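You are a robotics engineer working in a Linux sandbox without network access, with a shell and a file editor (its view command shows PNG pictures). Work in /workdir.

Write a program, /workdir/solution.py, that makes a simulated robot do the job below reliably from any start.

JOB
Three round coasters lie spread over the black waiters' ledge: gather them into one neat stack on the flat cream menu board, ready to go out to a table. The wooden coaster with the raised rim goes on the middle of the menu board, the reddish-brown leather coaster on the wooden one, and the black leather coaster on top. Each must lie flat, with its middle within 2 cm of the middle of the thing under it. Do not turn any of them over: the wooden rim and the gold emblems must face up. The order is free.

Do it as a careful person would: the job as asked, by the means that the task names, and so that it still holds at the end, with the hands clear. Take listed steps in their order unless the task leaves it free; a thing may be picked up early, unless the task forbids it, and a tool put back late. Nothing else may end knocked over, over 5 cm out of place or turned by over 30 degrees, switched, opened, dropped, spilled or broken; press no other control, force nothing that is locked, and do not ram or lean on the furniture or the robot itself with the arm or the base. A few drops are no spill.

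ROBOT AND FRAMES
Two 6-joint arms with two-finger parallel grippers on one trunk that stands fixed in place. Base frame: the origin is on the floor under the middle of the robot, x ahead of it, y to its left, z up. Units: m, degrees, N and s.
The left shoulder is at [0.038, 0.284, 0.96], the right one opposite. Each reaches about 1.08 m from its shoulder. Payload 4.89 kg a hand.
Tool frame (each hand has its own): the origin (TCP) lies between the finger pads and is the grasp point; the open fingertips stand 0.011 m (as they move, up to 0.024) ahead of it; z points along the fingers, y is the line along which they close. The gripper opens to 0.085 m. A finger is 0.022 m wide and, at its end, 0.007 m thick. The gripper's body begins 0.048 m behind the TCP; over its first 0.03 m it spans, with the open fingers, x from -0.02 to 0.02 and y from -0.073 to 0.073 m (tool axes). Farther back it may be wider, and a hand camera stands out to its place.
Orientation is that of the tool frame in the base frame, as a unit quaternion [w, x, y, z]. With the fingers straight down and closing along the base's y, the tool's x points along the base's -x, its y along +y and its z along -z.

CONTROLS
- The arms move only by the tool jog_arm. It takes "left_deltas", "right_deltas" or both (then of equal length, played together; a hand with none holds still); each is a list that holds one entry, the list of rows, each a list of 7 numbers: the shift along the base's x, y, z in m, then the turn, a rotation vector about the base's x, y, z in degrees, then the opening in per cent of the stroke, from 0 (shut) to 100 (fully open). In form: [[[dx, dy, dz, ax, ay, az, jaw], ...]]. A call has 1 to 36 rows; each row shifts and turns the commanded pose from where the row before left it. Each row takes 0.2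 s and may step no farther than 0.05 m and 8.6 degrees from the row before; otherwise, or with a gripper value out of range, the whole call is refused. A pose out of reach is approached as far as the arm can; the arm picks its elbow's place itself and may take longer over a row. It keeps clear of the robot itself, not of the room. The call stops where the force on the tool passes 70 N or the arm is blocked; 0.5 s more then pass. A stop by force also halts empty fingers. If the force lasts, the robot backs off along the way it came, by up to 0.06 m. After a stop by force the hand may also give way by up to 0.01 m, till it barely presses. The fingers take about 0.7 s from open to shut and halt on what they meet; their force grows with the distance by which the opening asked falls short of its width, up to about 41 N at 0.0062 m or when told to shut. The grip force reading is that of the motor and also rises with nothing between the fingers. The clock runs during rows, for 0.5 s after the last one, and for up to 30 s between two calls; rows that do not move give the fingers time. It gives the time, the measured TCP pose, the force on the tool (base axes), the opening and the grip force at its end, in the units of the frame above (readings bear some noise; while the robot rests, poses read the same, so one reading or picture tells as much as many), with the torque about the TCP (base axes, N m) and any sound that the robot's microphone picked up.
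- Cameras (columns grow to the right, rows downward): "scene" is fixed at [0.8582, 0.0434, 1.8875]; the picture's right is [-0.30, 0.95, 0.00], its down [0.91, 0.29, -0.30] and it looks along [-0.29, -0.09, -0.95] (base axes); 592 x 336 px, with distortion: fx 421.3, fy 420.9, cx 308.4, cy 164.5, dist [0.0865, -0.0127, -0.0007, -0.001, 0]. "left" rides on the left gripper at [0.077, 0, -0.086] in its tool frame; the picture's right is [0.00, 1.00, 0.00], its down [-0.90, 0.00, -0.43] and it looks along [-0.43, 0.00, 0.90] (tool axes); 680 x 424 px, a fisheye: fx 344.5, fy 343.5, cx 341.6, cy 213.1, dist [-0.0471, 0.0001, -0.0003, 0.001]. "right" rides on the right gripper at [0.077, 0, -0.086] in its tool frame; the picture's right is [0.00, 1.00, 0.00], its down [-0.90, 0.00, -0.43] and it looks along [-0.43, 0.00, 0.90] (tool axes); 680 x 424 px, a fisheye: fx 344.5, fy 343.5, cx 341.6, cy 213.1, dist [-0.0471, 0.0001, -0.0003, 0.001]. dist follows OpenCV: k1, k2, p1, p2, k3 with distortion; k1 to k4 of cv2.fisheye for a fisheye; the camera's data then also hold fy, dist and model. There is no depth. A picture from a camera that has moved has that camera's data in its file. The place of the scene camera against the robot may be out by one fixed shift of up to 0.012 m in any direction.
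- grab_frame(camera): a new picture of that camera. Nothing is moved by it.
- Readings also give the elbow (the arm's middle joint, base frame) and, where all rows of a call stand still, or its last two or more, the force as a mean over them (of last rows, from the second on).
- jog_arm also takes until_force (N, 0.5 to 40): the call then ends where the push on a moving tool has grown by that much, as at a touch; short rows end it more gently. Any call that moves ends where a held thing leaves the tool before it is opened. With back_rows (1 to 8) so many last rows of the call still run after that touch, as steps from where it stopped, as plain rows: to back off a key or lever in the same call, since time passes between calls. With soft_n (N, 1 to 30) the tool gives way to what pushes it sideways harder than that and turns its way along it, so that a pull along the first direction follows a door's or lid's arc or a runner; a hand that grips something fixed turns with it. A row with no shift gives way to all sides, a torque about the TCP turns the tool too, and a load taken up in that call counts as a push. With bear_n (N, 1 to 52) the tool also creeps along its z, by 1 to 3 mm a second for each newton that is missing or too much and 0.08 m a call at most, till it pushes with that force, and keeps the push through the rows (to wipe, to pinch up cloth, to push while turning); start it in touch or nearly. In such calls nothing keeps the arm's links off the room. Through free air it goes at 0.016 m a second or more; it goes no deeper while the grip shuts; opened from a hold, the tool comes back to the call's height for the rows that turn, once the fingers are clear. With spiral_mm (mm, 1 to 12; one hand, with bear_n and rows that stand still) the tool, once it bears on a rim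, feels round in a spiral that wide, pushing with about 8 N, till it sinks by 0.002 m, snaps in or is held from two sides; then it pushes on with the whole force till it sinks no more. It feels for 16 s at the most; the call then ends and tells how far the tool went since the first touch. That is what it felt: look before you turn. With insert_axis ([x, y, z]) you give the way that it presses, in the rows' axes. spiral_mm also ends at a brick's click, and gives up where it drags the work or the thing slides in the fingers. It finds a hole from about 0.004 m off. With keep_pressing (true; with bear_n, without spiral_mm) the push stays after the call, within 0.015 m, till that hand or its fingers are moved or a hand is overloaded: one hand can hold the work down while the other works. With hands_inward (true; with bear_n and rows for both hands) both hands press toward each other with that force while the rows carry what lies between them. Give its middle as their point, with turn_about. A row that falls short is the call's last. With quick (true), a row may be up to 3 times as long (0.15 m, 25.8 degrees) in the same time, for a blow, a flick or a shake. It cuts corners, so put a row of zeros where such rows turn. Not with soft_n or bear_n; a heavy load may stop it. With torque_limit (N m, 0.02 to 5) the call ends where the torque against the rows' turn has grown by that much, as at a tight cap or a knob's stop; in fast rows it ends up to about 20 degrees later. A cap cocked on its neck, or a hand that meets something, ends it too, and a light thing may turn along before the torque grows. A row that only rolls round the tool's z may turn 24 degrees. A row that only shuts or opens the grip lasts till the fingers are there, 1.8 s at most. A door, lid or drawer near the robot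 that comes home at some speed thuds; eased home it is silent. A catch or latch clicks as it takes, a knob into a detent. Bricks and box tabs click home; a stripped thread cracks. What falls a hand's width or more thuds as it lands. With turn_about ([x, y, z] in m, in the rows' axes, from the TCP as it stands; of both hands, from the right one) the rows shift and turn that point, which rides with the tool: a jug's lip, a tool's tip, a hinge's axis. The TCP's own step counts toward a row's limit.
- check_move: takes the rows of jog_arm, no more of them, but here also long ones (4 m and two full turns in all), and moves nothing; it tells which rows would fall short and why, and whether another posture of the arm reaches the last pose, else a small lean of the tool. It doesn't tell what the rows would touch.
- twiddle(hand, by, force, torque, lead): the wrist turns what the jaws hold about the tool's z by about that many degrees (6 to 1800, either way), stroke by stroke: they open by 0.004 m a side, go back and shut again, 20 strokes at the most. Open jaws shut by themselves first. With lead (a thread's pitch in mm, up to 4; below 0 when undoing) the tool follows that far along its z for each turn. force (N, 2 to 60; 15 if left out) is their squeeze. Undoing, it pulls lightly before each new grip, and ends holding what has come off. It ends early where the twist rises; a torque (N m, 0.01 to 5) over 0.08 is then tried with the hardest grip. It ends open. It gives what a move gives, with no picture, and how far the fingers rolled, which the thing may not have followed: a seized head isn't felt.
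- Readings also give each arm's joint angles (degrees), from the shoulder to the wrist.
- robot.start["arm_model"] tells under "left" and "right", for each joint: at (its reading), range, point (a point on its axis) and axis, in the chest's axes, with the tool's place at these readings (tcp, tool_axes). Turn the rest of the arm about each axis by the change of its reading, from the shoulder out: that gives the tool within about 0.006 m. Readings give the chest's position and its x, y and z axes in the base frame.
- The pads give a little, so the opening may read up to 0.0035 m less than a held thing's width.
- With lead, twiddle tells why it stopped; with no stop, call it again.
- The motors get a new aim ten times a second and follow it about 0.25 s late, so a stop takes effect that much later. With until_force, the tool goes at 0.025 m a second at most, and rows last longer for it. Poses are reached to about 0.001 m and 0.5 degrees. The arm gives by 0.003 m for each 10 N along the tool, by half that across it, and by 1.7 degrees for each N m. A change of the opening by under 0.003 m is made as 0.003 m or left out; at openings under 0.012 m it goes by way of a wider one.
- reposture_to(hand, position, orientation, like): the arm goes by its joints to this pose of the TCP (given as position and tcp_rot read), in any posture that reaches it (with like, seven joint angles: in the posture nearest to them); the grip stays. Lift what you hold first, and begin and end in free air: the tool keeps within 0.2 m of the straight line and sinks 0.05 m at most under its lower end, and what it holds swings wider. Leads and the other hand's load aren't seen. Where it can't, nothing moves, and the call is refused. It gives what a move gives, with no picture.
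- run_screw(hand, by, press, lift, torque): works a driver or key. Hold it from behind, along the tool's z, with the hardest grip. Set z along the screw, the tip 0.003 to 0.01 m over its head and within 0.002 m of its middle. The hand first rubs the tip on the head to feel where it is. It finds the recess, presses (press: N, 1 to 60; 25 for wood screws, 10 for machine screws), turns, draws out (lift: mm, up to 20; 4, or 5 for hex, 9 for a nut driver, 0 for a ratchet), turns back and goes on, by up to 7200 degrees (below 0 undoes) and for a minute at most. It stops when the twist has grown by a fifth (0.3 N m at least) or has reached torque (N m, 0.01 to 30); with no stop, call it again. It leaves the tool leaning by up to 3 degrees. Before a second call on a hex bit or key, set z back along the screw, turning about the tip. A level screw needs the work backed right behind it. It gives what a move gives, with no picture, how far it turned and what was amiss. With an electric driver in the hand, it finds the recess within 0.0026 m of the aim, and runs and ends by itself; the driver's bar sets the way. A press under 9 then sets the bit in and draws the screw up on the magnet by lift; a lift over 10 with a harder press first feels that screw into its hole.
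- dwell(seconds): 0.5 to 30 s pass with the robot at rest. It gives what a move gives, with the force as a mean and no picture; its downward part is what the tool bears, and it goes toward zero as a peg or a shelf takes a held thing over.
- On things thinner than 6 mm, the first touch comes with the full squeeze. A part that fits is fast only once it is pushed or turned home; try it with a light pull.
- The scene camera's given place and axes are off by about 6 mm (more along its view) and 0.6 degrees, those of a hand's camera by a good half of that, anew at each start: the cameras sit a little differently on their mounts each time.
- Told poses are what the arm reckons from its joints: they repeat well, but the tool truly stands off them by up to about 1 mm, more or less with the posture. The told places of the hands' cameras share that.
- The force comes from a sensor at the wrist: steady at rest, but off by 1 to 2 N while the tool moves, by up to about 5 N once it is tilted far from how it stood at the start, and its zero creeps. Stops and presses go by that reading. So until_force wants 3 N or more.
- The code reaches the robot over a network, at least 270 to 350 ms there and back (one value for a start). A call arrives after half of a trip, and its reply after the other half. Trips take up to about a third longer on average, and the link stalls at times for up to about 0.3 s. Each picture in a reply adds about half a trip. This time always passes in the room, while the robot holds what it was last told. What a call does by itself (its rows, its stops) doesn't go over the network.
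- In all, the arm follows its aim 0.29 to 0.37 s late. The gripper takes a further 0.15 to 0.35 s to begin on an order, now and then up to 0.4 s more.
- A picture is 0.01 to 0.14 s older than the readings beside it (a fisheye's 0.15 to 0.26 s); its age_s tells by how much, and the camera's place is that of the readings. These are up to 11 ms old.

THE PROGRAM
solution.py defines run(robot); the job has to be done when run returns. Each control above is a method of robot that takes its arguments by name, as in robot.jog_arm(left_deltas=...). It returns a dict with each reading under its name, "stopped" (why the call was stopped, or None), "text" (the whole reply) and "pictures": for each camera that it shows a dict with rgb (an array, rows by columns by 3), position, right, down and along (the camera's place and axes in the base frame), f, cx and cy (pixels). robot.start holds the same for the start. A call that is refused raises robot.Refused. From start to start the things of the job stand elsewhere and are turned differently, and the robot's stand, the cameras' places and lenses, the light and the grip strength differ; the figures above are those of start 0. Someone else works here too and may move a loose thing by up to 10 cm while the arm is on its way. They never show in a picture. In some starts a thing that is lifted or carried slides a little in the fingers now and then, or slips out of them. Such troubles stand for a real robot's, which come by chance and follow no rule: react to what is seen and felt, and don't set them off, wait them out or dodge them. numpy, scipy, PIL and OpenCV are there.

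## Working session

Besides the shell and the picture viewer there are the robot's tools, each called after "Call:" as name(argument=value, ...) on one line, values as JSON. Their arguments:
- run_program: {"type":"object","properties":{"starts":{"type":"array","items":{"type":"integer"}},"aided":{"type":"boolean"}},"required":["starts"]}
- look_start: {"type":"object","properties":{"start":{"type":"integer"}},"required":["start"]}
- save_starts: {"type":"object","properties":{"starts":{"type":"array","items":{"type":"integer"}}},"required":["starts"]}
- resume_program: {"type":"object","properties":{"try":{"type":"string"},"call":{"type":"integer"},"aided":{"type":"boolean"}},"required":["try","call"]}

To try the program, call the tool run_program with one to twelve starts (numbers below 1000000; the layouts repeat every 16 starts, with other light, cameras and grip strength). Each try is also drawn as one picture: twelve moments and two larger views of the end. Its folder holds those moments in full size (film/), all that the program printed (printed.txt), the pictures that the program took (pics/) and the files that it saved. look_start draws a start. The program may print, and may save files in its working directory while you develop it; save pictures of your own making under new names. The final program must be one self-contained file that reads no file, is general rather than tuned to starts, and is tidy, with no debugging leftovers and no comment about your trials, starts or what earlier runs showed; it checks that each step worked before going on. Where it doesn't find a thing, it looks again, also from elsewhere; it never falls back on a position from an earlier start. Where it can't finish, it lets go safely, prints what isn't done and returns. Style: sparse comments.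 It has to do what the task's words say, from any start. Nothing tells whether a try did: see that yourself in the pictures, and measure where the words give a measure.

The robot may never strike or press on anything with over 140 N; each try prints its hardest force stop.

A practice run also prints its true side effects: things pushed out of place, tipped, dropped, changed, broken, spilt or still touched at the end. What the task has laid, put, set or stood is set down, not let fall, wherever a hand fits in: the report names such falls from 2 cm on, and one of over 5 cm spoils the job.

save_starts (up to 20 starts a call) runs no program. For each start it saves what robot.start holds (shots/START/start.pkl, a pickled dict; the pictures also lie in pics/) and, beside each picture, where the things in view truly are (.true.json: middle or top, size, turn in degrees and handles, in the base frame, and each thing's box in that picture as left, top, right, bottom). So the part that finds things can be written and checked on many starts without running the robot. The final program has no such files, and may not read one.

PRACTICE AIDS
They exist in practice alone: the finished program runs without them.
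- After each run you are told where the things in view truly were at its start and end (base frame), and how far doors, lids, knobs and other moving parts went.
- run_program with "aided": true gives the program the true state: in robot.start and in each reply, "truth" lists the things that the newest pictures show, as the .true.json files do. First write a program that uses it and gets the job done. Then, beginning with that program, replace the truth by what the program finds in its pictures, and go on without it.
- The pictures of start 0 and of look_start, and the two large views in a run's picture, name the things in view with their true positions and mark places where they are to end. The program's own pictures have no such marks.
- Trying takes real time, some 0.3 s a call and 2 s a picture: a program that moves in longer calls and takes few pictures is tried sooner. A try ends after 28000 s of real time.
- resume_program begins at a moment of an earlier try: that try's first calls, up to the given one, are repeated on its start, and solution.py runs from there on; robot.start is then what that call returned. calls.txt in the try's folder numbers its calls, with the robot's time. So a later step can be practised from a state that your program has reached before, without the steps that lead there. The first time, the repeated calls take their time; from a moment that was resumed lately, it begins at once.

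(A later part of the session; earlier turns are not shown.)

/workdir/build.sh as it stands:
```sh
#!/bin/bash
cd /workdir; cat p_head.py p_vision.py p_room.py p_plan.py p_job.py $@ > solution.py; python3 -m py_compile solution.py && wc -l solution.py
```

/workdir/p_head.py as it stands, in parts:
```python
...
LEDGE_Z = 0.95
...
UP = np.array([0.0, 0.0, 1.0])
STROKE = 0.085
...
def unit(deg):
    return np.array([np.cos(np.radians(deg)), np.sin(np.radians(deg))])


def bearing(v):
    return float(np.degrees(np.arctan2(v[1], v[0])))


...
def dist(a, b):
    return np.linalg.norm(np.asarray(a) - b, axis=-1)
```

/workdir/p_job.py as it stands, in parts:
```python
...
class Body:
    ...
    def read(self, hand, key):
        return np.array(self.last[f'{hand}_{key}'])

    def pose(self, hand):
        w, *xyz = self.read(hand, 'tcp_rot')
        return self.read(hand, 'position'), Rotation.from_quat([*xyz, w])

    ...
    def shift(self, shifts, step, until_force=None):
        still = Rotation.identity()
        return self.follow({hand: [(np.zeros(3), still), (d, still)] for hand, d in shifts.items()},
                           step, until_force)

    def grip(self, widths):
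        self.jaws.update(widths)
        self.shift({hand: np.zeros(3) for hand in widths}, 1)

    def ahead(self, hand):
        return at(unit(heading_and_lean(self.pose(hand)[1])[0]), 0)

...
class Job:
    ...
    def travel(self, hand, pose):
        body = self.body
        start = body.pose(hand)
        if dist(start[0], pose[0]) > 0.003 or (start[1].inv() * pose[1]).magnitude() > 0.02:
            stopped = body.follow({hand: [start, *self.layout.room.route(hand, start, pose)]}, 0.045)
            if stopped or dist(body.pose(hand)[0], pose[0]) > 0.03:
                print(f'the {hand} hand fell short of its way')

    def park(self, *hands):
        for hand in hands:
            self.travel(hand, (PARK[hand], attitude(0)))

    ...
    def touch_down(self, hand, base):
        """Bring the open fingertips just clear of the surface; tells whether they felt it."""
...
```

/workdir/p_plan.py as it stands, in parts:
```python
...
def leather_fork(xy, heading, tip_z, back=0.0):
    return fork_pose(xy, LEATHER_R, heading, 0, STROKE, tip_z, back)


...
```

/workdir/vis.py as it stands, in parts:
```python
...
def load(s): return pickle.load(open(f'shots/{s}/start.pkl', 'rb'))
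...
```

View /workdir/runs/012_start5/film.png

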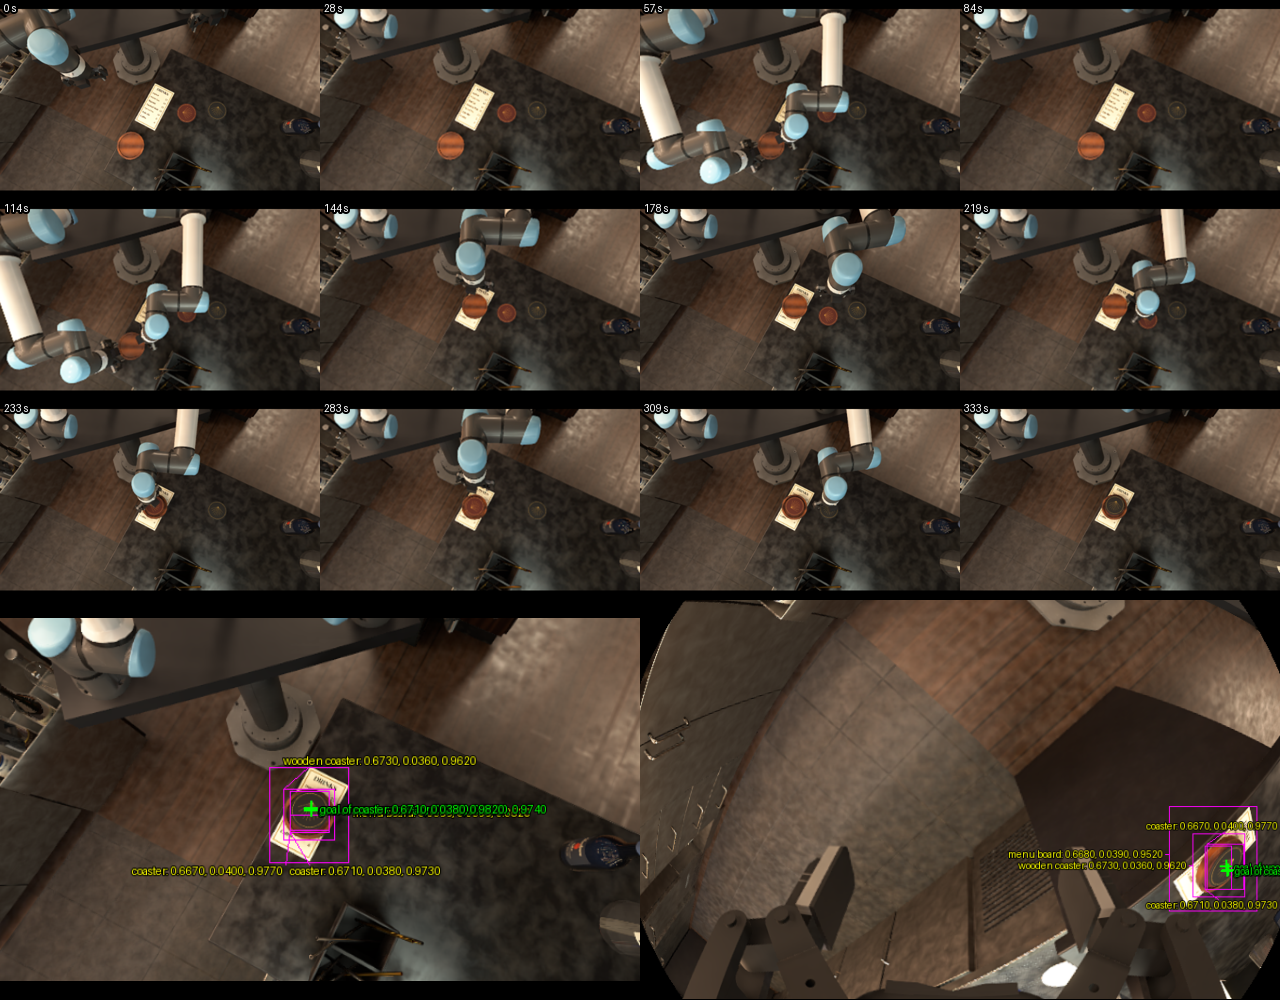

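```bash
cd /workdir && awk '/^232 /,/pic28/' runs/012_start5/trace.txt | cut -c1-260; awk '/^271 /,/pic32/' runs/012_start5/trace.txt | cut -c1-260;  awk '/^307 /,0' runs/012_start5/trace.txt | cut -c1-260; grep -n "held thing" runs/012_start5/calls.txt | head -5 | cut -c1-400; head -c 600 runs/012_start5/calls.txt
```

```text
232 place_leather:906 l [0.6439,0.0226,0.9935] F[0.4,0.3,0.4] Tz0.01 o0.0852 g21.5
   truth wood[0.669,0.038,0.962] menu[0.668,0.039,0.952] coas[0.669,0.037,0.984] coas[0.78,0.322,0.952]
   pic26 scene board[0.67,0.033]q0.62
   truth wood[0.669,0.038,0.962] menu[0.668,0.039,0.952] coas[0.669,0.037,0.984] coas[0.78,0.322,0.952]
   pic27 scene board[0.67,0.033]q0.62
236 let_go:784 l [0.6445,0.0227,0.9845] F[-0.1,-0.3,1.5] Tz0.01 o0.0788 g0.1 STOP stopped in row 8 (left hand): the held thing left the tool; 
238 let_go:788 l [0.6443,0.0228,0.9854] F[-0.1,-0.2,0.6] Tz0.02 o0.082 g0.1
240 let_go:789 l [0.6443,0.0228,0.9854] F[-0.2,0.3,0.7] Tz0.01 o0.0848 g0.1 | r [0.45,-0.4493,1.2188] F[-0.9,0.8,-0.3] Tz0.00 o0.0848 g0.1
242 let_go:791 l [0.6368,0.018,0.9873] F[0.1,0.,0.3] Tz0.03 o0.0848 g0.0
243 let_go:792 l [0.6367,0.0183,1.0305] F[-0.1,-0.6,0.2] Tz0.01 o0.0848 g0.0
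247 travel:703 l [0.6225,0.0665,1.1335] F[-0.3,-0.3,0.2] Tz0.01 o0.0848 g0.0
   truth wood[0.67,0.036,0.962] menu[0.668,0.039,0.952] coas[0.695,0.047,0.973] coas[0.78,0.322,0.952]
   pic28 left red[0.698,0.046]q0.99 board[0.671,0.038]q0.73 wood[0.673,0.034]q0.72
271 place_leather:906 l [0.6421,0.0277,0.9939] F[0.,-0.1,0.4] Tz0.03 o0.0844 g18.6
274 let_go:784 l [0.6415,0.0279,0.9828] F[-0.5,-0.3,2.1] Tz0.01 o0.0844 g18.1 STOP stopped in row 9 (left hand): the force on the tool changed 
275 let_go:788 l [0.6426,0.0276,0.9839] F[-0.2,-0.3,0.4] Tz0.02 o0.0844 g18.3
277 let_go:789 l [0.6426,0.0276,0.984] F[-0.1,-0.1,0.5] Tz0.01 o0.0852 g0.1 | r [0.45,-0.4493,1.2187] F[-0.8,0.5,-0.2] Tz0.00 o0.0848 g0.0
278 let_go:791 l [0.6339,0.0246,0.986] F[0.3,-0.2,0.4] Tz0.02 o0.0852 g0.3
280 let_go:792 l [0.6335,0.0249,1.03] F[-0.3,-0.1,0.3] Tz-0.01 o0.0852 g0.1
283 travel:703 l [0.6221,0.069,1.1349] F[-0.5,-0.1,0.3] Tz-0.01 o0.0852 g0.0
   truth wood[0.673,0.036,0.962] menu[0.668,0.039,0.952] coas[0.671,0.038,0.973] coas[0.78,0.322,0.952]
   pic32 left red[0.673,0.037]q1.00 board[0.671,0.038]q0.75 wood[0.676,0.035]q0.94
307 place_leather:906 l [0.7048,0.1917,0.972] F[-0.1,0.6,-0.1] Tz0.01 o0.0852 g18.5
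   truth wood[0.673,0.036,0.962] menu[0.668,0.039,0.952] coas[0.671,0.038,0.973] coas[0.734,0.192,0.962]
   pic36 scene red[0.672,0.031]q1.00 board[0.669,0.032]q0.77 wood[0.676,0.031]q0.78
   truth wood[0.673,0.036,0.962] menu[0.668,0.039,0.952] coas[0.671,0.038,0.973] coas[0.734,0.192,0.962]
   pic37 scene red[0.672,0.031]q1.00 board[0.669,0.032]q0.77 wood[0.676,0.031]q0.72
314 place_leather:906 l [0.6374,0.0401,0.998] F[0.3,0.2,0.] Tz0.01 o0.0852 g19.1
   truth wood[0.673,0.036,0.962] menu[0.668,0.039,0.952] coas[0.671,0.038,0.973] coas[0.666,0.04,0.988]
   pic38 scene black[0.664,0.034]q0.76
   truth wood[0.673,0.036,0.962] menu[0.668,0.039,0.952] coas[0.671,0.038,0.973] coas[0.666,0.04,0.988]
   pic39 scene black[0.664,0.034]q0.74
318 let_go:784 l [0.6376,0.0401,0.9868] F[-0.6,-0.4,2.] Tz0.05 o0.0852 g18.8 STOP stopped in row 8 (left hand): the force on the tool changed 
319 let_go:788 l [0.6374,0.04,0.9875] F[-0.1,-0.2,0.7] Tz0.04 o0.0852 g18.5
321 let_go:789 l [0.6375,0.04,0.9876] F[-0.2,-0.2,0.9] Tz0.03 o0.0852 g0.0 | r [0.45,-0.4493,1.2188] F[-1.,0.5,-0.2] Tz0.00 o0.0848 g0.0
322 let_go:791 l [0.6287,0.0408,0.9897] F[0.5,-0.2,0.2] Tz0.02 o0.0852 g0.0
324 let_go:792 l [0.629,0.0405,1.0302] F[0.,-0.3,0.] Tz0.01 o0.0852 g0.0
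326 travel:703 l [0.6193,0.0692,1.1335] F[-0.1,0.,0.] Tz0.00 o0.0852 g0.0
   truth wood[0.673,0.036,0.962] menu[0.668,0.039,0.952] coas[0.671,0.038,0.973] coas[0.667,0.04,0.977]
   pic40 left black[0.669,0.039]q1.00 board[0.67,0.038]q0.75 wood[0.675,0.035]q0.91
329 let_go:789 l [0.6193,0.0692,1.1334] F[0.,-0.2,-0.1] Tz-0.01 o0.0852 g0.0 | r [0.45,-0.4493,1.2188] F[-0.6,0.3,-0.3] Tz0.00 o0.0848 g0.1
333 travel:703 l [0.4493,0.4502,1.2206] F[0.2,-0.5,0.9] Tz0.01 o0.0852 g0.0
1 4.1 s jog_arm
2 7.0 s jog_arm
3 7.4 s grab_frame
4 9.6 s jog_arm
5 10.0 s grab_frame
6 12.1 s jog_arm
7 12.4 s grab_frame
8 18.6 s jog_arm
9 22.7 s jog_arm
10 23.1 s grab_frame
11 27.7 s jog_arm
12 31.9 s jog_arm
13 32.2 s grab_frame
14 33.1 s grab_frame
15 37.6 s jog_arm
16 43.1 s jog_arm
17 43.4 s grab_frame
18 46.1 s jog_arm
19 49.7 s jog_arm
20 52.1 s jog_arm
21 53.9 s jog_arm
22 57.2 s jog_arm
23 59.8 s jog_arm
24 61.8 s jog_arm
25 64.1 s jog_arm
26 65.5 s jog_arm
27 67.7 s jog_arm
28 69.4 s jog_arm
29 71.2 s jog_arm
30 75.8 s jog_arm
31 78.5 s jog_arm
32 78.9 s grab_frame
33 83.6 s jog
```

```bash
cd /workdir && for d in runs/00[678]*; do echo $d; cat $d/printed.txt | cut -c1-200 | head -24; done 2>/dev/null | head -90
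```

```text
runs/006_start1
above t 25.4 stop  []
     left [ 0.7771 -0.0571  1.0369] F [ 0.5  1.2 -0.8] T [-0.2   0.05 -0.03] open 0.0605 0.0
     right [ 0.8316 -0.256   1.0269] F [0.1 0.  0.9] T [0.   0.   0.03] open 0.0601 0.1
down t 28.1 stop  []
     left [ 0.7866 -0.085   0.9759] F [ 0.4  1.  -0.3] T [-0.14  0.03 -0.02] open 0.0605 0.0
     right [ 0.8275 -0.2372  0.9766] F [ 0.4 -0.9  0.8] T [0.12 0.04 0.03] open 0.0601 0.1
[ 0.78669393 -0.0851936   0.97670063] [ 0.82735352 -0.23693728  0.97670063]
meet t 30.7 stop stopped in row 8 (left hand): the force on the tool changed by as much ["stopped in row 8 (left hand): the force on the tool changed by as much as was asked; the commanded pose now li
     left [ 0.7905 -0.0956  0.9762] F [ 1.   2.7 -0.1] T [-0.23  0.14 -0.03] open 0.0605 0.1
     right [ 0.8249 -0.2255  0.9762] F [ 0.8 -1.6  0.1] T [0.09 0.08 0.01] open 0.0605 0.2
   true [('wooden coaster', [0.811, -0.159, 0.958], 0, -17.0)]
squeeze t 33.0 stop  []
     left [ 0.7908 -0.096   0.9763] F [-0.1  4.8 -0.2] T [-0.12  0.14  0.06] open 0.0605 0.3
     right [ 0.8248 -0.2257  0.9762] F [ 1.7 -4.3  0.6] T [ 0.05  0.09 -0.06] open 0.0605 0.4
squeeze t 34.9 stop  []
     left [ 0.7909 -0.0961  0.9762] F [-0.4  8.3 -0.2] T [-0.06  0.17  0.18] open 0.0608 0.8
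     right [ 0.825  -0.2253  0.9764] F [ 2.5 -7.9  0.2] T [ 0.01  0.08 -0.18] open 0.0605 0.7
squeeze t 36.6 stop  []
     left [ 0.7918 -0.0966  0.9764] F [-1.2 11.6  0. ] T [-0.04  0.19  0.27] open 0.0608 1.4
     right [ 0.8259 -0.2255  0.9764] F [  2.8 -11.2   0.3] T [-0.04  0.02 -0.25] open 0.0605 1.4
   true [('wooden coaster', [0.813, -0.159, 0.959], 0, -17.0)]
lift t 39.3 stop  []
     left [ 0.7915 -0.0965  0.9878] F [-2.4 10.5 -1.2] T [-0.02  0.13  0.18] open 0.0608 0.9
     right [ 0.8252 -0.2255  0.9885] F [ 3.7 -9.9  0. ] T [-0.08  0.03 -0.3 ] open 0.0608 0.6
runs/007_start0
   true [('coaster', [0.585, 0.166, 0.952], 0, 50.0), ('coaster', [0.709, 0.247, 0.952], 0, -63.0)]
   true [('coaster', [0.585, 0.166, 0.952], 0, 50.0), ('coaster', [0.709, 0.247, 0.952], 0, -63.0)]
   true [('coaster', [0.585, 0.166, 0.952], 0, 50.0), ('coaster', [0.712, 0.248, 0.952], 0, -61.0)]
   true [('coaster', [0.585, 0.166, 0.952], 0, 50.0), ('coaster', [0.724, 0.248, 0.952], 0, -56.0)]
   true [('coaster', [0.585, 0.166, 0.952], 0, 50.0), ('coaster', [0.729, 0.244, 0.952], 0, -56.0)]
   true [('coaster', [0.585, 0.166, 0.952], 0, 50.0), ('coaster', [0.735, 0.244, 0.952], 0, -57.0)]
   true [('coaster', [0.585, 0.166, 0.952], 0, 50.0), ('coaster', [0.739, 0.244, 0.952], 0, -57.0)]
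w 0.085 sq 0.007 touch 0.9496 open 0.074 F 0.0 off [ 0.0312  0.0013 -0.0191] z 0.952 tilt 0
w 0.085 sq 0.012 touch 0.9499 open 0.0721 F 0.0 off [ 0.0406  0.0002 -0.0212] z 0.952 tilt 0
w 0.079 sq 0.007 touch 0.9499 open 0.0692 F 0.2 off [ 0.0379 -0.0039 -0.0209] z 0.952 tilt 0
w 0.073 sq 0.007 touch 0.9500 open 0.066 F 0.0 off [ 0.0425 -0.0005 -0.0225] z 0.952 tilt 0
w 0.067 sq 0.007 touch 0.9499 open 0.06 F 0.1 off [ 0.0461  0.0002 -0.0229] z 0.952 tilt 0
w 0.061 sq 0.007 touch 0.9500 open 0.0541 F 0.1 off [ 0.049   0.0004 -0.0257] z 0.952 tilt 0
runs/007_start1
   true [('coaster', [0.556, 0.115, 0.952], 0, 81.0), ('coaster', [0.648, 0.19, 0.952], 0, 37.0)]
   true [('coaster', [0.556, 0.115, 0.952], 0, 81.0), ('coaster', [0.648, 0.19, 0.952], 0, 37.0)]
   true [('coaster', [0.556, 0.115, 0.952], 0, 81.0), ('coaster', [0.66, 0.191, 0.952], 0, 32.0)]
   true [('coaster', [0.556, 0.115, 0.952], 0, 81.0), ('coaster', [0.661, 0.189, 0.952], 0, 32.0)]
   true [('coaster', [0.556, 0.115, 0.952], 0, 81.0), ('coaster', [0.668, 0.189, 0.952], 0, 28.0)]
   true [('coaster', [0.556, 0.115, 0.952], 0, 81.0), ('coaster', [0.675, 0.187, 0.952], 0, 25.0)]
   true [('coaster', [0.556, 0.115, 0.952], 0, 81.0), ('coaster', [0.682, 0.187, 0.952], 0, 26.0)]
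w 0.085 sq 0.007 touch 0.9497 open 0.0757 F 0.0 off [ 0.04    0.0012 -0.0182] z 0.952 tilt 0
w 0.085 sq 0.012 touch 0.9495 open 0.0705 F 0.0 off [ 0.0292 -0.0016 -0.0187] z 0.952 tilt 0
w 0.079 sq 0.007 touch 0.9497 open 0.0724 F 0.2 off [ 0.0408  0.0005 -0.0196] z 0.952 tilt 0
w 0.073 sq 0.007 touch 0.9498 open 0.066 F 0.0 off [ 0.0451 -0.0015 -0.0209] z 0.952 tilt 0
w 0.067 sq 0.007 touch 0.9499 open 0.0601 F 0.1 off [ 0.0485 -0.0004 -0.0249] z 0.952 tilt 0
w 0.061 sq 0.007 touch 0.9498 open 0.054 F 0.1 off [ 0.0503  0.0003 -0.026 ] z 0.952 tilt 0
runs/007_start8
   true [('coaster', [0.486, 0.159, 0.952], 0, -90.0), ('coaster', [0.675, 0.349, 0.952], 0, -36.0)]
   true [('coaster', [0.486, 0.159, 0.952], 0, -90.0), ('coaster', [0.703, 0.301, 0.952], 0, -36.0)]
   true [('coaster', [0.486, 0.159, 0.952], 0, -90.0), ('coaster', [0.706, 0.303, 0.952], 0, -34.0)]
   true [('coaster', [0.486, 0.159, 0.952], 0, -90.0), ('coaster', [0.706, 0.303, 0.952], 0, -34.0)]
   true [('coaster', [0.486, 0.159, 0.952], 0, -90.0), ('coaster', [0.713, 0.303, 0.952], 0, -37.0)]
   true [('coaster', [0.486, 0.159, 0.952], 0, -90.0), ('coaster', [0.719, 0.304, 0.952], 0, -37.0)]
   true [('coaster', [0.486, 0.159, 0.952], 0, -90.0), ('coaster', [0.724, 0.304, 0.952], 0, -36.0)]
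w 0.085 sq 0.007 touch 0.9500 open 0.0783 F 0.0 off [ 0.0313  0.0015 -0.0192] z 0.952 tilt 0
w 0.085 sq 0.012 touch 0.9501 open 0.0733 F 0.1 off [ 0.0283  0.0004 -0.0214] z 0.952 tilt 0
w 0.079 sq 0.007 touch 0.9501 open 0.0726 F 0.0 off [ 0.0407  0.     -0.0208] z 0.952 tilt 0
w 0.073 sq 0.007 touch 0.9502 open 0.0665 F 0.0 off [ 0.0426  0.0004 -0.0231] z 0.952 tilt 0
w 0.067 sq 0.007 touch 0.9501 open 0.0604 F 0.1 off [ 0.0464 -0.0006 -0.0247] z 0.952 tilt 0
w 0.061 sq 0.007 touch 0.9500 open 0.0543 F 0.1 off [ 0.0492  0.     -0.0259] z 0.952 tilt 0
runs/007_start9
   true [('coaster', [0.482, 0.132, 0.952], 0, 163.0), ('coaster', [0.658, 0.348, 0.952], 0, -47.0)]
   true [('coaster', [0.482, 0.132, 0.952], 0, 163.0), ('coaster', [0.658, 0.348, 0.952], 0, -47.0)]
   true [('coaster', [0.482, 0.132, 0.952], 0, 163.0), ('coaster', [0.661, 0.349, 0.952], 0, -48.0)]
   true [('coaster', [0.482, 0.132, 0.952], 0, 163.0), ('coaster', [0.675, 0.347, 0.952], 0, -48.0)]
   true [('coaster', [0.482, 0.132, 0.952], 0, 163.0), ('coaster', [0.681, 0.348, 0.952], 0, -42.0)]
   true [('coaster', [0.482, 0.132, 0.952], 0, 163.0), ('coaster', [0.687, 0.349, 0.952], 0, -45.0)]
   true [('coaster', [0.482, 0.132, 0.952], 0, 163.0), ('coaster', [0.692, 0.349, 0.952], 0, -43.0)]
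w 0.085 sq 0.007 touch 0.9501 open 0.0785 F 0.5 off [ 0.0314  0.0005 -0.0195] z 0.952 tilt 0
w 0.085 sq 0.012 touch 0.9502 open 0.0792 F 19.1 off [ 0.0351  0.0006 -0.0119] z 0.957 tilt 0
w 0.079 sq 0.007 touch 0.9501 open 0.0725 F 0.2 off [ 0.0396  0.0013 -0.0216] z 0.952 tilt 0
w 0.073 sq 0.007 touch 0.9502 open 0.0665 F 0.0 off [ 0.0433 -0.0003 -0.0234] z 0.952 tilt 0
w 0.067 sq 0.007 touch 0.9504 open 0.0605 F 0.1 off [ 0.0458 -0.0001 -0.025 ] z 0.952 tilt 0
w 0.061 sq 0.007 touch 0.9503 open 0.0545 F 0.0 off [ 0.0477  0.0004 -0.0259] z 0.952 tilt 0
runs/008_start0
dz 0.0015 sq 0.007
  push   tcpz 0.9621 F [-0.5  0.2  0.1] open 0.0852 G 0.0 off [ 0.0292 -0.0005] z [0.95, 0.954] tilt 0 yaw -62.0 
  grip   tcpz 0.9628 F [-0.4  0.7  3.1] open 0.0813 G 18.5 off [ 0.0328 -0.0003] z [0.95, 0.954] tilt 0 yaw -57.0 
  lift   tcpz 0.9699 F [-0.1  0.1 -0.5] open 0.0813 G 18.6 off [ 0.0332 -0.0006] z [0.957, 0.961] tilt 0 yaw -57.0 
dz 0.0007 sq 0.007
  push   tcpz 0.9619 F [-0.3 -0.3  0.1] open 0.0852 G 0.0 off [ 0.0288 -0.0003] z [0.95, 0.954] tilt 0 yaw -57.0 
  grip   tcpz 0.9625 F [-0.6  0.2  3.1] open 0.0831 G 23.2 off [ 0.0307 -0.0004] z [0.95, 0.954] tilt 0 yaw -56.0 
  lift   tcpz 0.9691 F [-0.3  0.1 -0.3] open 0.0828 G 22.0 off [ 0.0311 -0.0002] z [0.957, 0.961] tilt 0 yaw -56.0 
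```

```bash
cd /workdir && cat > e9.py <<'E'

import pickle
def run(robot):
    job = Job(robot); B = job.body; rng = np.random.default_rng(1)
    job.park('right')
    cs = sorted([np.array(t['centre'][:2]) for t in robot.start['truth'] if t['name'] == 'coaster'], key=lambda c: c[0])
    out = []
    def tr(c, fresh=False):
        T = (robot.grab_frame(camera='left') if fresh else B.last)['truth']
        t = min([t for t in T if t['name'] == 'coaster'], key=lambda t: dist(t['centre'][:2], c))
        return np.array(t['centre'][:2]), t['yaw'], t['centre'][2], t['tilt']
    for name, c in zip(('red', 'black'), cs):
        home = c + (0.02, 0.02) if name == 'red' else c
        job.travel('left', leather_fork(c, 0, LEDGE_Z + 0.05, 0.014))
        c = tr(c, True)[0]
        for k in range(12):
            h = (np.clip(bearing(home - c), -140, 140) if dist(home, c) > 0.02 else rng.uniform(-40, 40)) + rng.uniform(-9, 9)
            job.travel('left', leather_fork(c, h, LEDGE_Z + 0.012, 0.010))
            job.touch_down('left', LEDGE_Z)
            B.shift({'left': 0.02 * B.ahead('left')}, 0.003)
            c, yaw, _, _ = tr(c, True)
            off0 = (c - B.pose('left')[0][:2]) @ np.c_[unit(h), unit(h + 90)]
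            var = k % 3
            if var == 2: B.shift({'left': 0.001 * UP}, 0.003)
            B.grip({'left': 0.082 if var == 1 else 0.0805})
            o1, g1 = B.read('left', 'opening'), B.read('left', 'grasp_force')
            B.shift({'left': 0.006 * UP}, 0.003)
            o2, g2 = B.read('left', 'opening'), B.read('left', 'grasp_force')
            B.shift({'left': -0.005 * UP}, 0.003)
            B.grip({'left': STROKE})
            B.shift({'left': 0.01 * UP - 0.008 * B.ahead('left')}, 0.006)
            c1, yaw1, _, _ = tr(c, True)
            out.append((name, var, round((yaw - h) % 360, 1), off0.round(4).tolist(), float(o1), float(g1), float(o2), float(g2), yaw1 - yaw, round(float((c1 - c) @ unit(h)), 4)))
            c = c1
        B.shift({'left': 0.05 * UP}, 0.03)
    pickle.dump(out, open('grip.pkl', 'wb'))
    print(sum(o[7] > 6 for o in out[:12]), sum(o[7] > 6 for o in out[12:]))
E
./build.sh e9.py
```

```text
987 solution.py
```

Call:
run_program(starts=[5,6,10,13,21,22], aided=true)

```text
start 5: the program ran to its end; ended at 545 s after 281 calls; force stops 0; side effects: none; picture: runs/013_start5/film.png
truly, at the start (base frame, m): wooden coaster middle [0.811, -0.121, 0.958], turned -106.0 degrees; menu board middle [0.668, 0.039, 0.952], turned 45.0 degrees; coaster middle [0.747, 0.177, 0.952], turned -26.0 degrees; coaster middle [0.78, 0.322, 0.952], turned -128.0 degrees
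truly, at the end (base frame, m): wooden coaster middle [0.811, -0.121, 0.958], turned -106.0 degrees; menu board middle [0.668, 0.039, 0.952], turned 45.0 degrees; coaster middle [0.793, 0.195, 0.952], turned -24.0 degrees; coaster middle [0.796, 0.329, 0.952], turned -126.0 degrees; steel straw middle [0.973, 0.122, 1.059], turned -46.0 degrees; steel straw middle [0.961, 0.106, 1.051], turned -42.0 degrees; steel straw middle [0.966, 0.043, 1.035], turned -50.0 degrees; steel straw middle [0.954, 0.023, 1.047], turned -18.0 degrees; straw box middle [0.993, 0.037, 1.012], turned -45.0 degrees; sake bottle middle [0.955, 0.601, 1.062], turned -45.0 degrees; steel straw middle [1.031, 0.037, 1.038], turned -11.0 degrees; steel straw middle [1.028, 0.026, 1.036], turned -37.0 degrees; steel straw middle [1.023, -0.01, 1.039], turned -9.0 degrees; steel straw middle [1.007, -0.033, 1.047], turned -140.0 degrees; steel straw middle [1.065, 0.004, 1.059], turned -45.0 degrees; steel straw middle [1.017, -0.044, 1.06], turned -41.0 degrees
8 5

start 6: the program ran to its end; ended at 525 s after 279 calls; force stops 0; side effects: none; picture: runs/013_start6/film.png
truly, at the start (base frame, m): wooden coaster middle [0.848, -0.149, 0.958], turned -17.0 degrees; menu board middle [0.727, 0.034, 0.952], turned 75.0 degrees; coaster middle [0.558, 0.132, 0.952], turned -171.0 degrees; coaster middle [0.8, 0.194, 0.952], turned -44.0 degrees
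truly, at the end (base frame, m): wooden coaster middle [0.848, -0.149, 0.958], turned -17.0 degrees; menu board middle [0.729, 0.033, 0.952], turned 75.0 degrees; coaster middle [0.593, 0.148, 0.952], turned -161.0 degrees; coaster middle [0.823, 0.202, 0.952], turned -46.0 degrees; steel straw middle [0.995, 0.072, 1.051], turned -42.0 degrees; steel straw middle [1.007, 0.088, 1.059], turned -46.0 degrees; steel straw middle [1.0, 0.009, 1.035], turned -50.0 degrees; steel straw middle [0.988, -0.011, 1.047], turned -18.0 degrees; straw box middle [1.027, 0.004, 1.012], turned -45.0 degrees; steel straw middle [1.065, 0.003, 1.038], turned -11.0 degrees; steel straw middle [1.062, -0.008, 1.036], turned -37.0 degrees; steel straw middle [1.057, -0.044, 1.039], turned -9.0 degrees; steel straw middle [1.041, -0.067, 1.047], turned -140.0 degrees; steel straw middle [1.051, -0.078, 1.06], turned -41.0 degrees; steel straw middle [1.099, -0.03, 1.059], turned -45.0 degrees; napkin bundle middle [1.177, 0.087, 1.02], turned -5.0 degrees
1 0

start 10: the program ran to its end; ended at 545 s after 280 calls; force stops 0; side effects: none; picture: runs/013_start10/film.png
truly, at the start (base frame, m): wooden coaster middle [0.819, -0.139, 0.958], turned 73.0 degrees; menu board middle [0.644, 0.009, 0.952], turned 76.0 degrees; coaster middle [0.568, 0.248, 0.952], turned -121.0 degrees; coaster middle [0.715, 0.192, 0.952], turned -128.0 degrees; steel straw middle [0.902, 0.123, 1.059], turned -46.0 degrees; steel straw middle [0.89, 0.107, 1.051], turned -42.0 degrees; steel straw middle [0.895, 0.044, 1.035], turned -50.0 degrees; steel straw middle [0.882, 0.023, 1.047], turned -18.0 degrees
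truly, at the end (base frame, m): wooden coaster middle [0.819, -0.139, 0.958], turned 73.0 degrees; menu board middle [0.644, 0.009, 0.952], turned 76.0 degrees; coaster middle [0.602, 0.277, 0.952], turned -109.0 degrees; coaster middle [0.733, 0.202, 0.952], turned -150.0 degrees; steel straw middle [0.89, 0.107, 1.051], turned -42.0 degrees; steel straw middle [0.902, 0.123, 1.059], turned -46.0 degrees; steel straw middle [0.895, 0.044, 1.035], turned -50.0 degrees; steel straw middle [0.882, 0.023, 1.047], turned -18.0 degrees; straw box middle [0.922, 0.038, 1.012], turned -45.0 degrees; steel straw middle [0.96, 0.038, 1.038], turned -11.0 degrees; steel straw middle [0.957, 0.027, 1.036], turned -37.0 degrees; steel straw middle [0.952, -0.01, 1.039], turned -9.0 degrees; steel straw middle [0.935, -0.032, 1.047], turned -140.0 degrees; steel straw middle [0.945, -0.043, 1.06], turned -41.0 degrees; steel straw middle [0.993, 0.005, 1.059], turned -45.0 degrees; napkin bundle middle [1.072, 0.122, 1.02], turned -5.0 degrees
8 7

start 13: the program ran to its end; ended at 548 s after 279 calls; force stops 0; side effects: none; picture: runs/013_start13/film.png
truly, at the start (base frame, m): wooden coaster middle [0.882, -0.227, 0.958], turned 100.0 degrees; menu board middle [0.655, 0.007, 0.952], turned -101.0 degrees; coaster middle [0.509, 0.127, 0.952], turned 118.0 degrees; coaster middle [0.745, 0.2, 0.952], turned -14.0 degrees
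truly, at the end (base frame, m): wooden coaster middle [0.882, -0.227, 0.958], turned 100.0 degrees; menu board middle [0.655, 0.007, 0.952], turned -101.0 degrees; coaster middle [0.564, 0.129, 0.952], turned 139.0 degrees; coaster middle [0.766, 0.198, 0.952], turned -9.0 degrees; steel straw middle [0.963, 0.061, 1.059], turned -46.0 degrees; steel straw middle [0.951, 0.045, 1.051], turned -42.0 degrees; steel straw middle [0.956, -0.018, 1.035], turned -50.0 degrees; steel straw middle [0.944, -0.038, 1.047], turned -18.0 degrees; straw box middle [0.984, -0.023, 1.012], turned -45.0 degrees; steel straw middle [1.021, -0.024, 1.038], turned -11.0 degrees; sake bottle middle [0.955, 0.53, 1.062], turned -45.0 degrees; steel straw middle [1.019, -0.035, 1.036], turned -37.0 degrees; steel straw middle [1.013, -0.071, 1.039], turned -9.0 degrees; napkin bundle middle [1.133, 0.06, 1.02], turned -5.0 degrees; steel straw middle [0.997, -0.094, 1.047], turned -140.0 degrees; napkin jar middle [1.133, 0.055, 0.997], turned -45.0 degrees
1 1

start 21: the program ran to its end; ended at 572 s after 279 calls; force stops 0; side effects: none; picture: runs/013_start21/film.png
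truly, at the start (base frame, m): wooden coaster middle [0.811, -0.121, 0.958], turned -106.0 degrees; menu board middle [0.668, 0.039, 0.952], turned 45.0 degrees; coaster middle [0.747, 0.177, 0.952], turned -26.0 degrees; coaster middle [0.78, 0.322, 0.952], turned -128.0 degrees
truly, at the end (base frame, m): wooden coaster middle [0.811, -0.121, 0.958], turned -106.0 degrees; menu board middle [0.668, 0.039, 0.952], turned 45.0 degrees; coaster middle [0.788, 0.198, 0.952], turned -41.0 degrees; coaster middle [0.795, 0.316, 0.952], turned -115.0 degrees; steel straw middle [0.973, 0.122, 1.059], turned -46.0 degrees; steel straw middle [0.961, 0.106, 1.051], turned -42.0 degrees; sake bottle middle [0.955, 0.601, 1.062], turned -45.0 degrees; steel straw middle [0.966, 0.043, 1.035], turned -50.0 degrees; steel straw middle [0.954, 0.023, 1.047], turned -18.0 degrees; straw box middle [0.993, 0.037, 1.012], turned -45.0 degrees; steel straw middle [1.031, 0.037, 1.038], turned -11.0 degrees; steel straw middle [1.028, 0.026, 1.036], turned -37.0 degrees; steel straw middle [1.023, -0.01, 1.039], turned -9.0 degrees; steel straw middle [1.065, 0.004, 1.059], turned -45.0 degrees; steel straw middle [1.007, -0.033, 1.047], turned -140.0 degrees; decanter middle [1.131, 0.636, 1.123], turned -45.0 degrees
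2 3

start 22: the program ran to its end; ended at 547 s after 283 calls; force stops 0; side effects: none; picture: runs/013_start22/film.png
truly, at the start (base frame, m): wooden coaster middle [0.848, -0.149, 0.958], turned -17.0 degrees; menu board middle [0.727, 0.034, 0.952], turned 75.0 degrees; coaster middle [0.558, 0.132, 0.952], turned -171.0 degrees; coaster middle [0.8, 0.195, 0.952], turned -44.0 degrees
truly, at the end (base frame, m): wooden coaster middle [0.848, -0.149, 0.958], turned -17.0 degrees; menu board middle [0.727, 0.034, 0.952], turned 75.0 degrees; coaster middle [0.592, 0.159, 0.952], turned 172.0 degrees; coaster middle [0.813, 0.201, 0.952], turned -33.0 degrees; steel straw middle [0.995, 0.073, 1.051], turned -42.0 degrees; steel straw middle [1.0, 0.009, 1.035], turned -50.0 degrees; steel straw middle [0.988, -0.011, 1.047], turned -18.0 degrees; straw box middle [1.027, 0.004, 1.012], turned -45.0 degrees; steel straw middle [1.062, -0.007, 1.036], turned -37.0 degrees; steel straw middle [1.041, -0.067, 1.047], turned -140.0 degrees; steel straw middle [1.099, -0.03, 1.059], turned -45.0 degrees; steel straw middle [1.051, -0.078, 1.06], turned -41.0 degrees; napkin bundle middle [1.177, 0.088, 1.02], turned -5.0 degrees; sake bottle middle [0.99, 0.566, 1.062], turned -45.0 degrees
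9 7
```

```bash
cd /workdir && python3 - <<'E'
import pickle,glob
for s in (6,13,21,22):
    o=pickle.load(open(f'runs/013_start{s}/grip.pkl','rb'))
    print(s)
    for r in sorted(o,key=lambda r:r[2]%18): print('  ',r[0][0],r[1],f'{r[2]%18:4.1f} {r[2]%22.5:4.1f} {r[2]%15:4.1f}',*r[3:], 'OK' if r[7]>6 else '')
E
```

```text
6
   r 1  0.4  4.9 12.4 [0.0291, -0.0006] 0.0828 0.0 0.0828 0.1 6.0 0.0067 
   b 2  0.9 18.9  3.9 [0.0327, -0.0001] 0.0828 0.1 0.0828 0.1 0.0 -0.0004 
   r 1  1.0 19.0  4.0 [0.0319, 0.0005] 0.0828 0.2 0.0828 0.0 0.0 0.0 
   b 0  1.0  5.5 13.0 [0.0325, -0.0005] 0.0828 0.2 0.0828 0.0 0.0 0.0 
   b 0  1.1  1.1  1.1 [0.0315, 0.0008] 0.0828 0.1 0.0828 0.1 0.0 0.0 
   b 1  2.0  2.0  2.0 [0.0322, 0.0007] 0.0828 0.1 0.0828 0.0 0.0 0.0007 
   b 1  2.0  2.0  2.0 [0.0327, 0.0004] 0.0828 0.0 0.0828 0.1 0.0 0.0 
   r 2  3.5  8.0  0.5 [0.0311, -0.0009] 0.0828 0.1 0.0828 0.0 0.0 0.0 
   r 2  3.5 21.5  6.5 [0.0323, -0.0008] 0.0828 0.1 0.0828 0.1 0.0 0.0 
   r 1  5.6 14.6 14.6 [0.0313, 0.0004] 0.0828 0.0 0.0828 0.1 0.0 0.0 
   b 1  7.1  7.1  7.1 [0.0312, -0.0009] 0.0828 0.1 0.0828 0.0 0.0 0.0 
   r 0  8.5 17.5  2.5 [0.0317, 0.001] 0.0828 0.1 0.0828 0.0 0.0 0.0 
   b 2  9.7  0.7  0.7 [0.032, -0.0015] 0.0828 0.1 0.0828 0.0 0.0 0.0 
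   b 1 10.9  6.4 13.9 [0.0312, -0.0005] 0.0828 0.1 0.0828 0.0 0.0 0.001 
   r 1 11.3  6.8 14.3 [0.0323, -0.0004] 0.0828 0.0 0.0828 0.1 0.0 0.0 
   r 0 11.4 20.4  5.4 [0.0322, 0.0007] 0.0828 0.0 0.0828 0.0 0.0 0.0 
   b 2 11.9 11.9 11.9 [0.0314, 0.0006] 0.0828 0.0 0.0828 0.1 0.0 0.0 
   b 0 12.1  7.6  0.1 [0.031, -0.0009] 0.0828 0.1 0.0828 0.1 0.0 0.0 
   b 2 15.3 19.8 12.3 [0.0312, 0.0006] 0.0828 0.1 0.0828 0.0 0.0 0.0008 
   r 2 16.7  3.2 10.7 [0.0322, 0.0007] 0.0828 0.2 0.0828 0.0 0.0 0.0008 
   r 2 16.8  7.8  7.8 [0.0307, 0.0005] 0.0828 0.0 0.0828 0.1 0.0 0.0 
   r 0 16.8  7.8  7.8 [0.0282, -0.0] 0.0828 18.0 0.0828 18.6 4.0 0.0028 OK
   r 0 17.2 17.2  2.2 [0.032, 0.0002] 0.0828 0.1 0.0828 0.1 0.0 0.0 
   b 0 17.2 21.7 14.2 [0.0318, -0.0014] 0.0828 0.1 0.0828 0.1 0.0 0.0 
13
   r 0  0.8  5.3 12.8 [0.0283, 0.0003] 0.0836 0.3 0.082 0.5 7.0 0.0113 
   b 1  1.9 10.9 10.9 [0.0279, -0.0001] 0.0799 0.0 0.082 0.1 0.0 0.0099 
   b 2  2.6  7.1 14.6 [0.0283, -0.0003] 0.0808 0.1 0.0808 0.1 4.0 0.012 
   b 2  5.3  0.8  8.3 [0.0305, 0.0005] 0.0812 0.1 0.0812 0.0 1.0 0.0028 
   r 1  5.4  5.4  5.4 [0.0293, 0.0004] 0.082 0.6 0.082 0.2 7.0 0.0103 
   r 1  6.1  6.1  6.1 [0.0296, -0.0005] 0.082 0.1 0.082 0.0 8.0 0.0113 
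   b 0  7.0  7.0  7.0 [0.0283, -0.0006] 0.0804 0.1 0.0804 0.1 5.0 0.0054 
   r 0  7.4  7.4  7.4 [0.0296, -0.0003] 0.0808 12.5 0.0808 12.3 5.0 0.0042 OK
   r 0  7.5  7.5  7.5 [0.0288, 0.0004] 0.0804 0.4 0.0804 0.1 3.0 0.0092 
   r 2  8.0 12.5  5.0 [0.0281, -0.0002] 0.0812 0.0 0.0812 0.1 0.0 0.0117 
   r 2  8.5  8.5  8.5 [0.0285, -0.0006] 0.0812 0.0 0.0812 0.0 4.0 0.013 
   b 2  9.3  4.8 12.3 [0.0301, 0.0003] 0.0812 0.3 0.0808 0.0 6.0 0.0121 
   r 2  9.4 18.4  3.4 [0.0289, 0.0] 0.0804 0.1 0.0804 0.1 -10.0 0.011 
   b 1 11.0  6.5 14.0 [0.0283, 0.0002] 0.0732 0.1 0.082 0.0 -3.0 0.0149 
   r 1 11.8 11.8 11.8 [0.0286, 0.0001] 0.0825 0.9 0.0825 0.0 -1.0 0.005 
   b 2 12.5  8.0  0.5 [0.029, -0.0006] 0.0799 2.5 0.0797 0.1 3.0 0.0042 
   b 0 12.8  8.3  0.8 [0.0294, 0.0002] 0.0804 0.5 0.0804 0.2 2.0 0.0064 
   r 1 13.0  8.5  1.0 [0.0277, -0.0002] 0.0825 12.8 0.0825 0.9 4.0 0.0045 
   b 0 13.0 13.0 13.0 [0.0286, -0.0002] 0.0784 1.7 0.0812 0.0 -3.0 0.0116 
   b 0 14.3 14.3 14.3 [0.0292, -0.0] 0.0827 16.2 0.0827 16.0 -3.0 0.0022 OK
   b 1 15.8  6.8  6.8 [0.028, -0.0002] 0.082 0.0 0.082 0.1 4.0 0.0121 
   r 0 16.5 12.0  4.5 [0.0284, -0.0] 0.084 16.7 0.0844 2.0 -1.0 0.0054 
   r 2 17.1 17.1  2.1 [0.0294, -0.0001] 0.0804 0.8 0.0804 0.0 -1.0 0.002 
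   b 1 17.5 17.5  2.5 [0.0299, 0.0003] 0.0827 0.1 0.0825 0.1 -6.0 0.0103 
21
   b 2  0.3  0.3  0.3 [0.031, -0.0004] 0.0807 0.1 0.0803 0.0 -1.0 0.0056 
   b 1  0.4  9.4  9.4 [0.029, -0.0002] 0.0829 1.3 0.0825 0.1 1.0 0.0063 
   r 0  0.5 18.5  3.5 [0.0299, -0.0] 0.0799 4.5 0.0799 3.8 -7.0 0.0058 
   r 2  0.7  0.7  0.7 [0.0312, -0.0001] 0.081 0.6 0.0807 0.1 0.0 0.0028 
   b 2  0.9 14.4  6.9 [0.0288, -0.0001] 0.081 0.5 0.0807 0.0 -4.0 0.0114 
   r 1  2.4 15.9  8.4 [0.0291, -0.0] 0.0825 0.1 0.0825 0.1 -11.0 0.0125 
   b 2  3.3 16.8  9.3 [0.0295, 0.0002] 0.0803 0.1 0.0803 0.1 -6.0 0.0103 
   r 1  4.0 22.0  7.0 [0.0301, 0.0003] 0.0829 0.3 0.0825 0.0 0.0 0.0022 
   b 0  4.2  4.2  4.2 [0.0296, 0.0002] 0.081 0.4 0.081 0.1 7.0 0.0099 
   r 2  7.1  7.1  7.1 [0.0291, 0.0003] 0.0851 0.6 0.0803 0.1 4.0 0.0058 
   r 0  7.4  2.9 10.4 [0.026, 0.0006] 0.081 0.3 0.0807 0.1 0.0 0.0 
   b 1  7.5  7.5  7.5 [0.029, -0.0005] 0.0821 0.0 0.0821 0.0 9.0 0.0106 
   b 0  8.0 12.5  5.0 [0.0285, 0.0004] 0.084 16.2 0.084 15.9 -1.0 0.0014 OK
   r 1  8.3 17.3  2.3 [0.0291, 0.0] 0.0818 8.2 0.0818 8.3 -4.0 0.0039 OK
   b 1 10.1  5.6 13.1 [0.0292, -0.0001] 0.0825 10.3 0.0825 10.6 4.0 0.0036 OK
   r 1 11.4  6.9 14.4 [0.0285, -0.0002] 0.0825 0.3 0.0821 0.0 8.0 0.0108 
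   r 0 11.5  7.0 14.5 [0.0287, 0.0003] 0.0825 16.1 0.0825 15.5 4.0 0.0032 OK
   r 2 12.1 12.1 12.1 [0.028, 0.0005] 0.0807 0.7 0.0803 0.1 -2.0 0.012 
   b 2 13.7  0.2  7.7 [0.0307, -0.0004] 0.081 0.3 0.0807 0.0 0.0 0.003 
   b 0 15.1  6.1  6.1 [0.0284, 0.0] 0.0821 3.3 0.0818 3.0 5.0 0.0041 
   b 0 15.1 10.6  3.1 [0.0287, -0.0005] 0.0847 15.5 0.0847 14.8 0.0 0.0 OK
   r 2 16.5 12.0  4.5 [0.0295, 0.0003] 0.081 1.3 0.0807 0.4 0.0 0.0044 
   b 1 16.9 12.4  4.9 [0.029, -0.0001] 0.0784 16.2 0.0844 0.1 -2.0 0.0073 
   r 0 17.8 17.8  2.8 [0.0293, 0.0004] 0.0807 0.0 0.0807 0.1 -5.0 0.0113 
22
   r 0  0.4  9.4  9.4 [0.028, 0.0004] 0.0852 20.9 0.0852 20.2 0.0 0.0014 OK
   b 0  0.7  5.2 12.7 [0.0298, 0.0002] 0.0807 0.5 0.0807 0.2 6.0 0.0058 
   r 1  1.6 10.6 10.6 [0.0286, -0.0003] 0.0852 18.4 0.0852 18.6 0.0 0.0 OK
   r 1  2.4 20.4  5.4 [0.03, -0.0002] 0.0828 9.0 0.0828 8.3 -3.0 0.0029 OK
   r 2  3.7 17.2  9.7 [0.0294, -0.0006] 0.0843 2.0 0.0804 0.0 -6.0 0.005 
   r 2  3.8 17.3  9.8 [0.0287, -0.0001] 0.0816 1.3 0.0813 0.2 -4.0 0.005 
   b 0  4.0  8.5  1.0 [0.0288, 0.0003] 0.0843 19.2 0.0843 18.8 1.0 0.0014 OK
   r 2  4.5 13.5 13.5 [0.0289, -0.0003] 0.084 19.8 0.0831 17.1 -2.0 0.0028 OK
   b 2  4.5 18.0 10.5 [0.0293, 0.0001] 0.0843 0.0 0.0804 0.1 -7.0 0.0061 
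   b 2  6.9  6.9  6.9 [0.0288, 0.0002] 0.0831 18.2 0.0828 17.5 3.0 0.0028 OK
   r 1  8.0  8.0  8.0 [0.0291, 0.0004] 0.0849 17.1 0.0849 17.2 0.0 0.001 OK
   b 1  9.7  9.7  9.7 [0.0281, -0.0005] 0.0852 16.9 0.0852 17.3 0.0 0.0006 OK
   b 1 11.3  6.8 14.3 [0.0288, 0.0004] 0.0837 16.5 0.0813 30.8 4.0 0.0051 OK
   b 0 12.8 12.8 12.8 [0.0278, 0.0001] 0.0852 22.0 0.0852 22.0 0.0 0.0014 OK
   b 1 12.8  8.3  0.8 [0.0289, 0.0006] 0.084 20.5 0.084 18.3 1.0 0.0009 OK
   b 0 13.7  0.2  7.7 [0.0303, 0.0006] 0.0816 0.0 0.0816 0.0 0.0 0.0054 
   b 1 14.9 10.4  2.9 [0.0288, -0.0003] 0.0852 18.5 0.0852 17.4 0.0 0.0 OK
   r 2 15.5  2.0  9.5 [0.0299, 0.0] 0.0849 1.6 0.0813 0.0 5.0 0.0044 
   r 0 16.2 16.2  1.2 [0.0286, 0.0006] 0.0831 19.2 0.0831 18.6 -2.0 0.002 OK
   r 1 16.4  2.9 10.4 [0.0306, 0.0001] 0.0831 11.0 0.0831 10.5 2.0 0.0009 OK
   b 2 16.5 21.0 13.5 [0.0303, -0.0004] 0.0801 4.2 0.0792 1.7 1.0 0.005 
   r 0 16.6 16.6  1.6 [0.029, 0.0004] 0.0837 16.7 0.0837 16.3 358.0 0.0019 OK
   b 2 17.0 17.0  2.0 [0.0284, -0.0002] 0.0825 19.0 0.0828 1.8 -6.0 0.0058 
   r 0 17.8  8.8  8.8 [0.0294, 0.0] 0.0843 18.6 0.0843 17.4 1.0 0.0 OK
```

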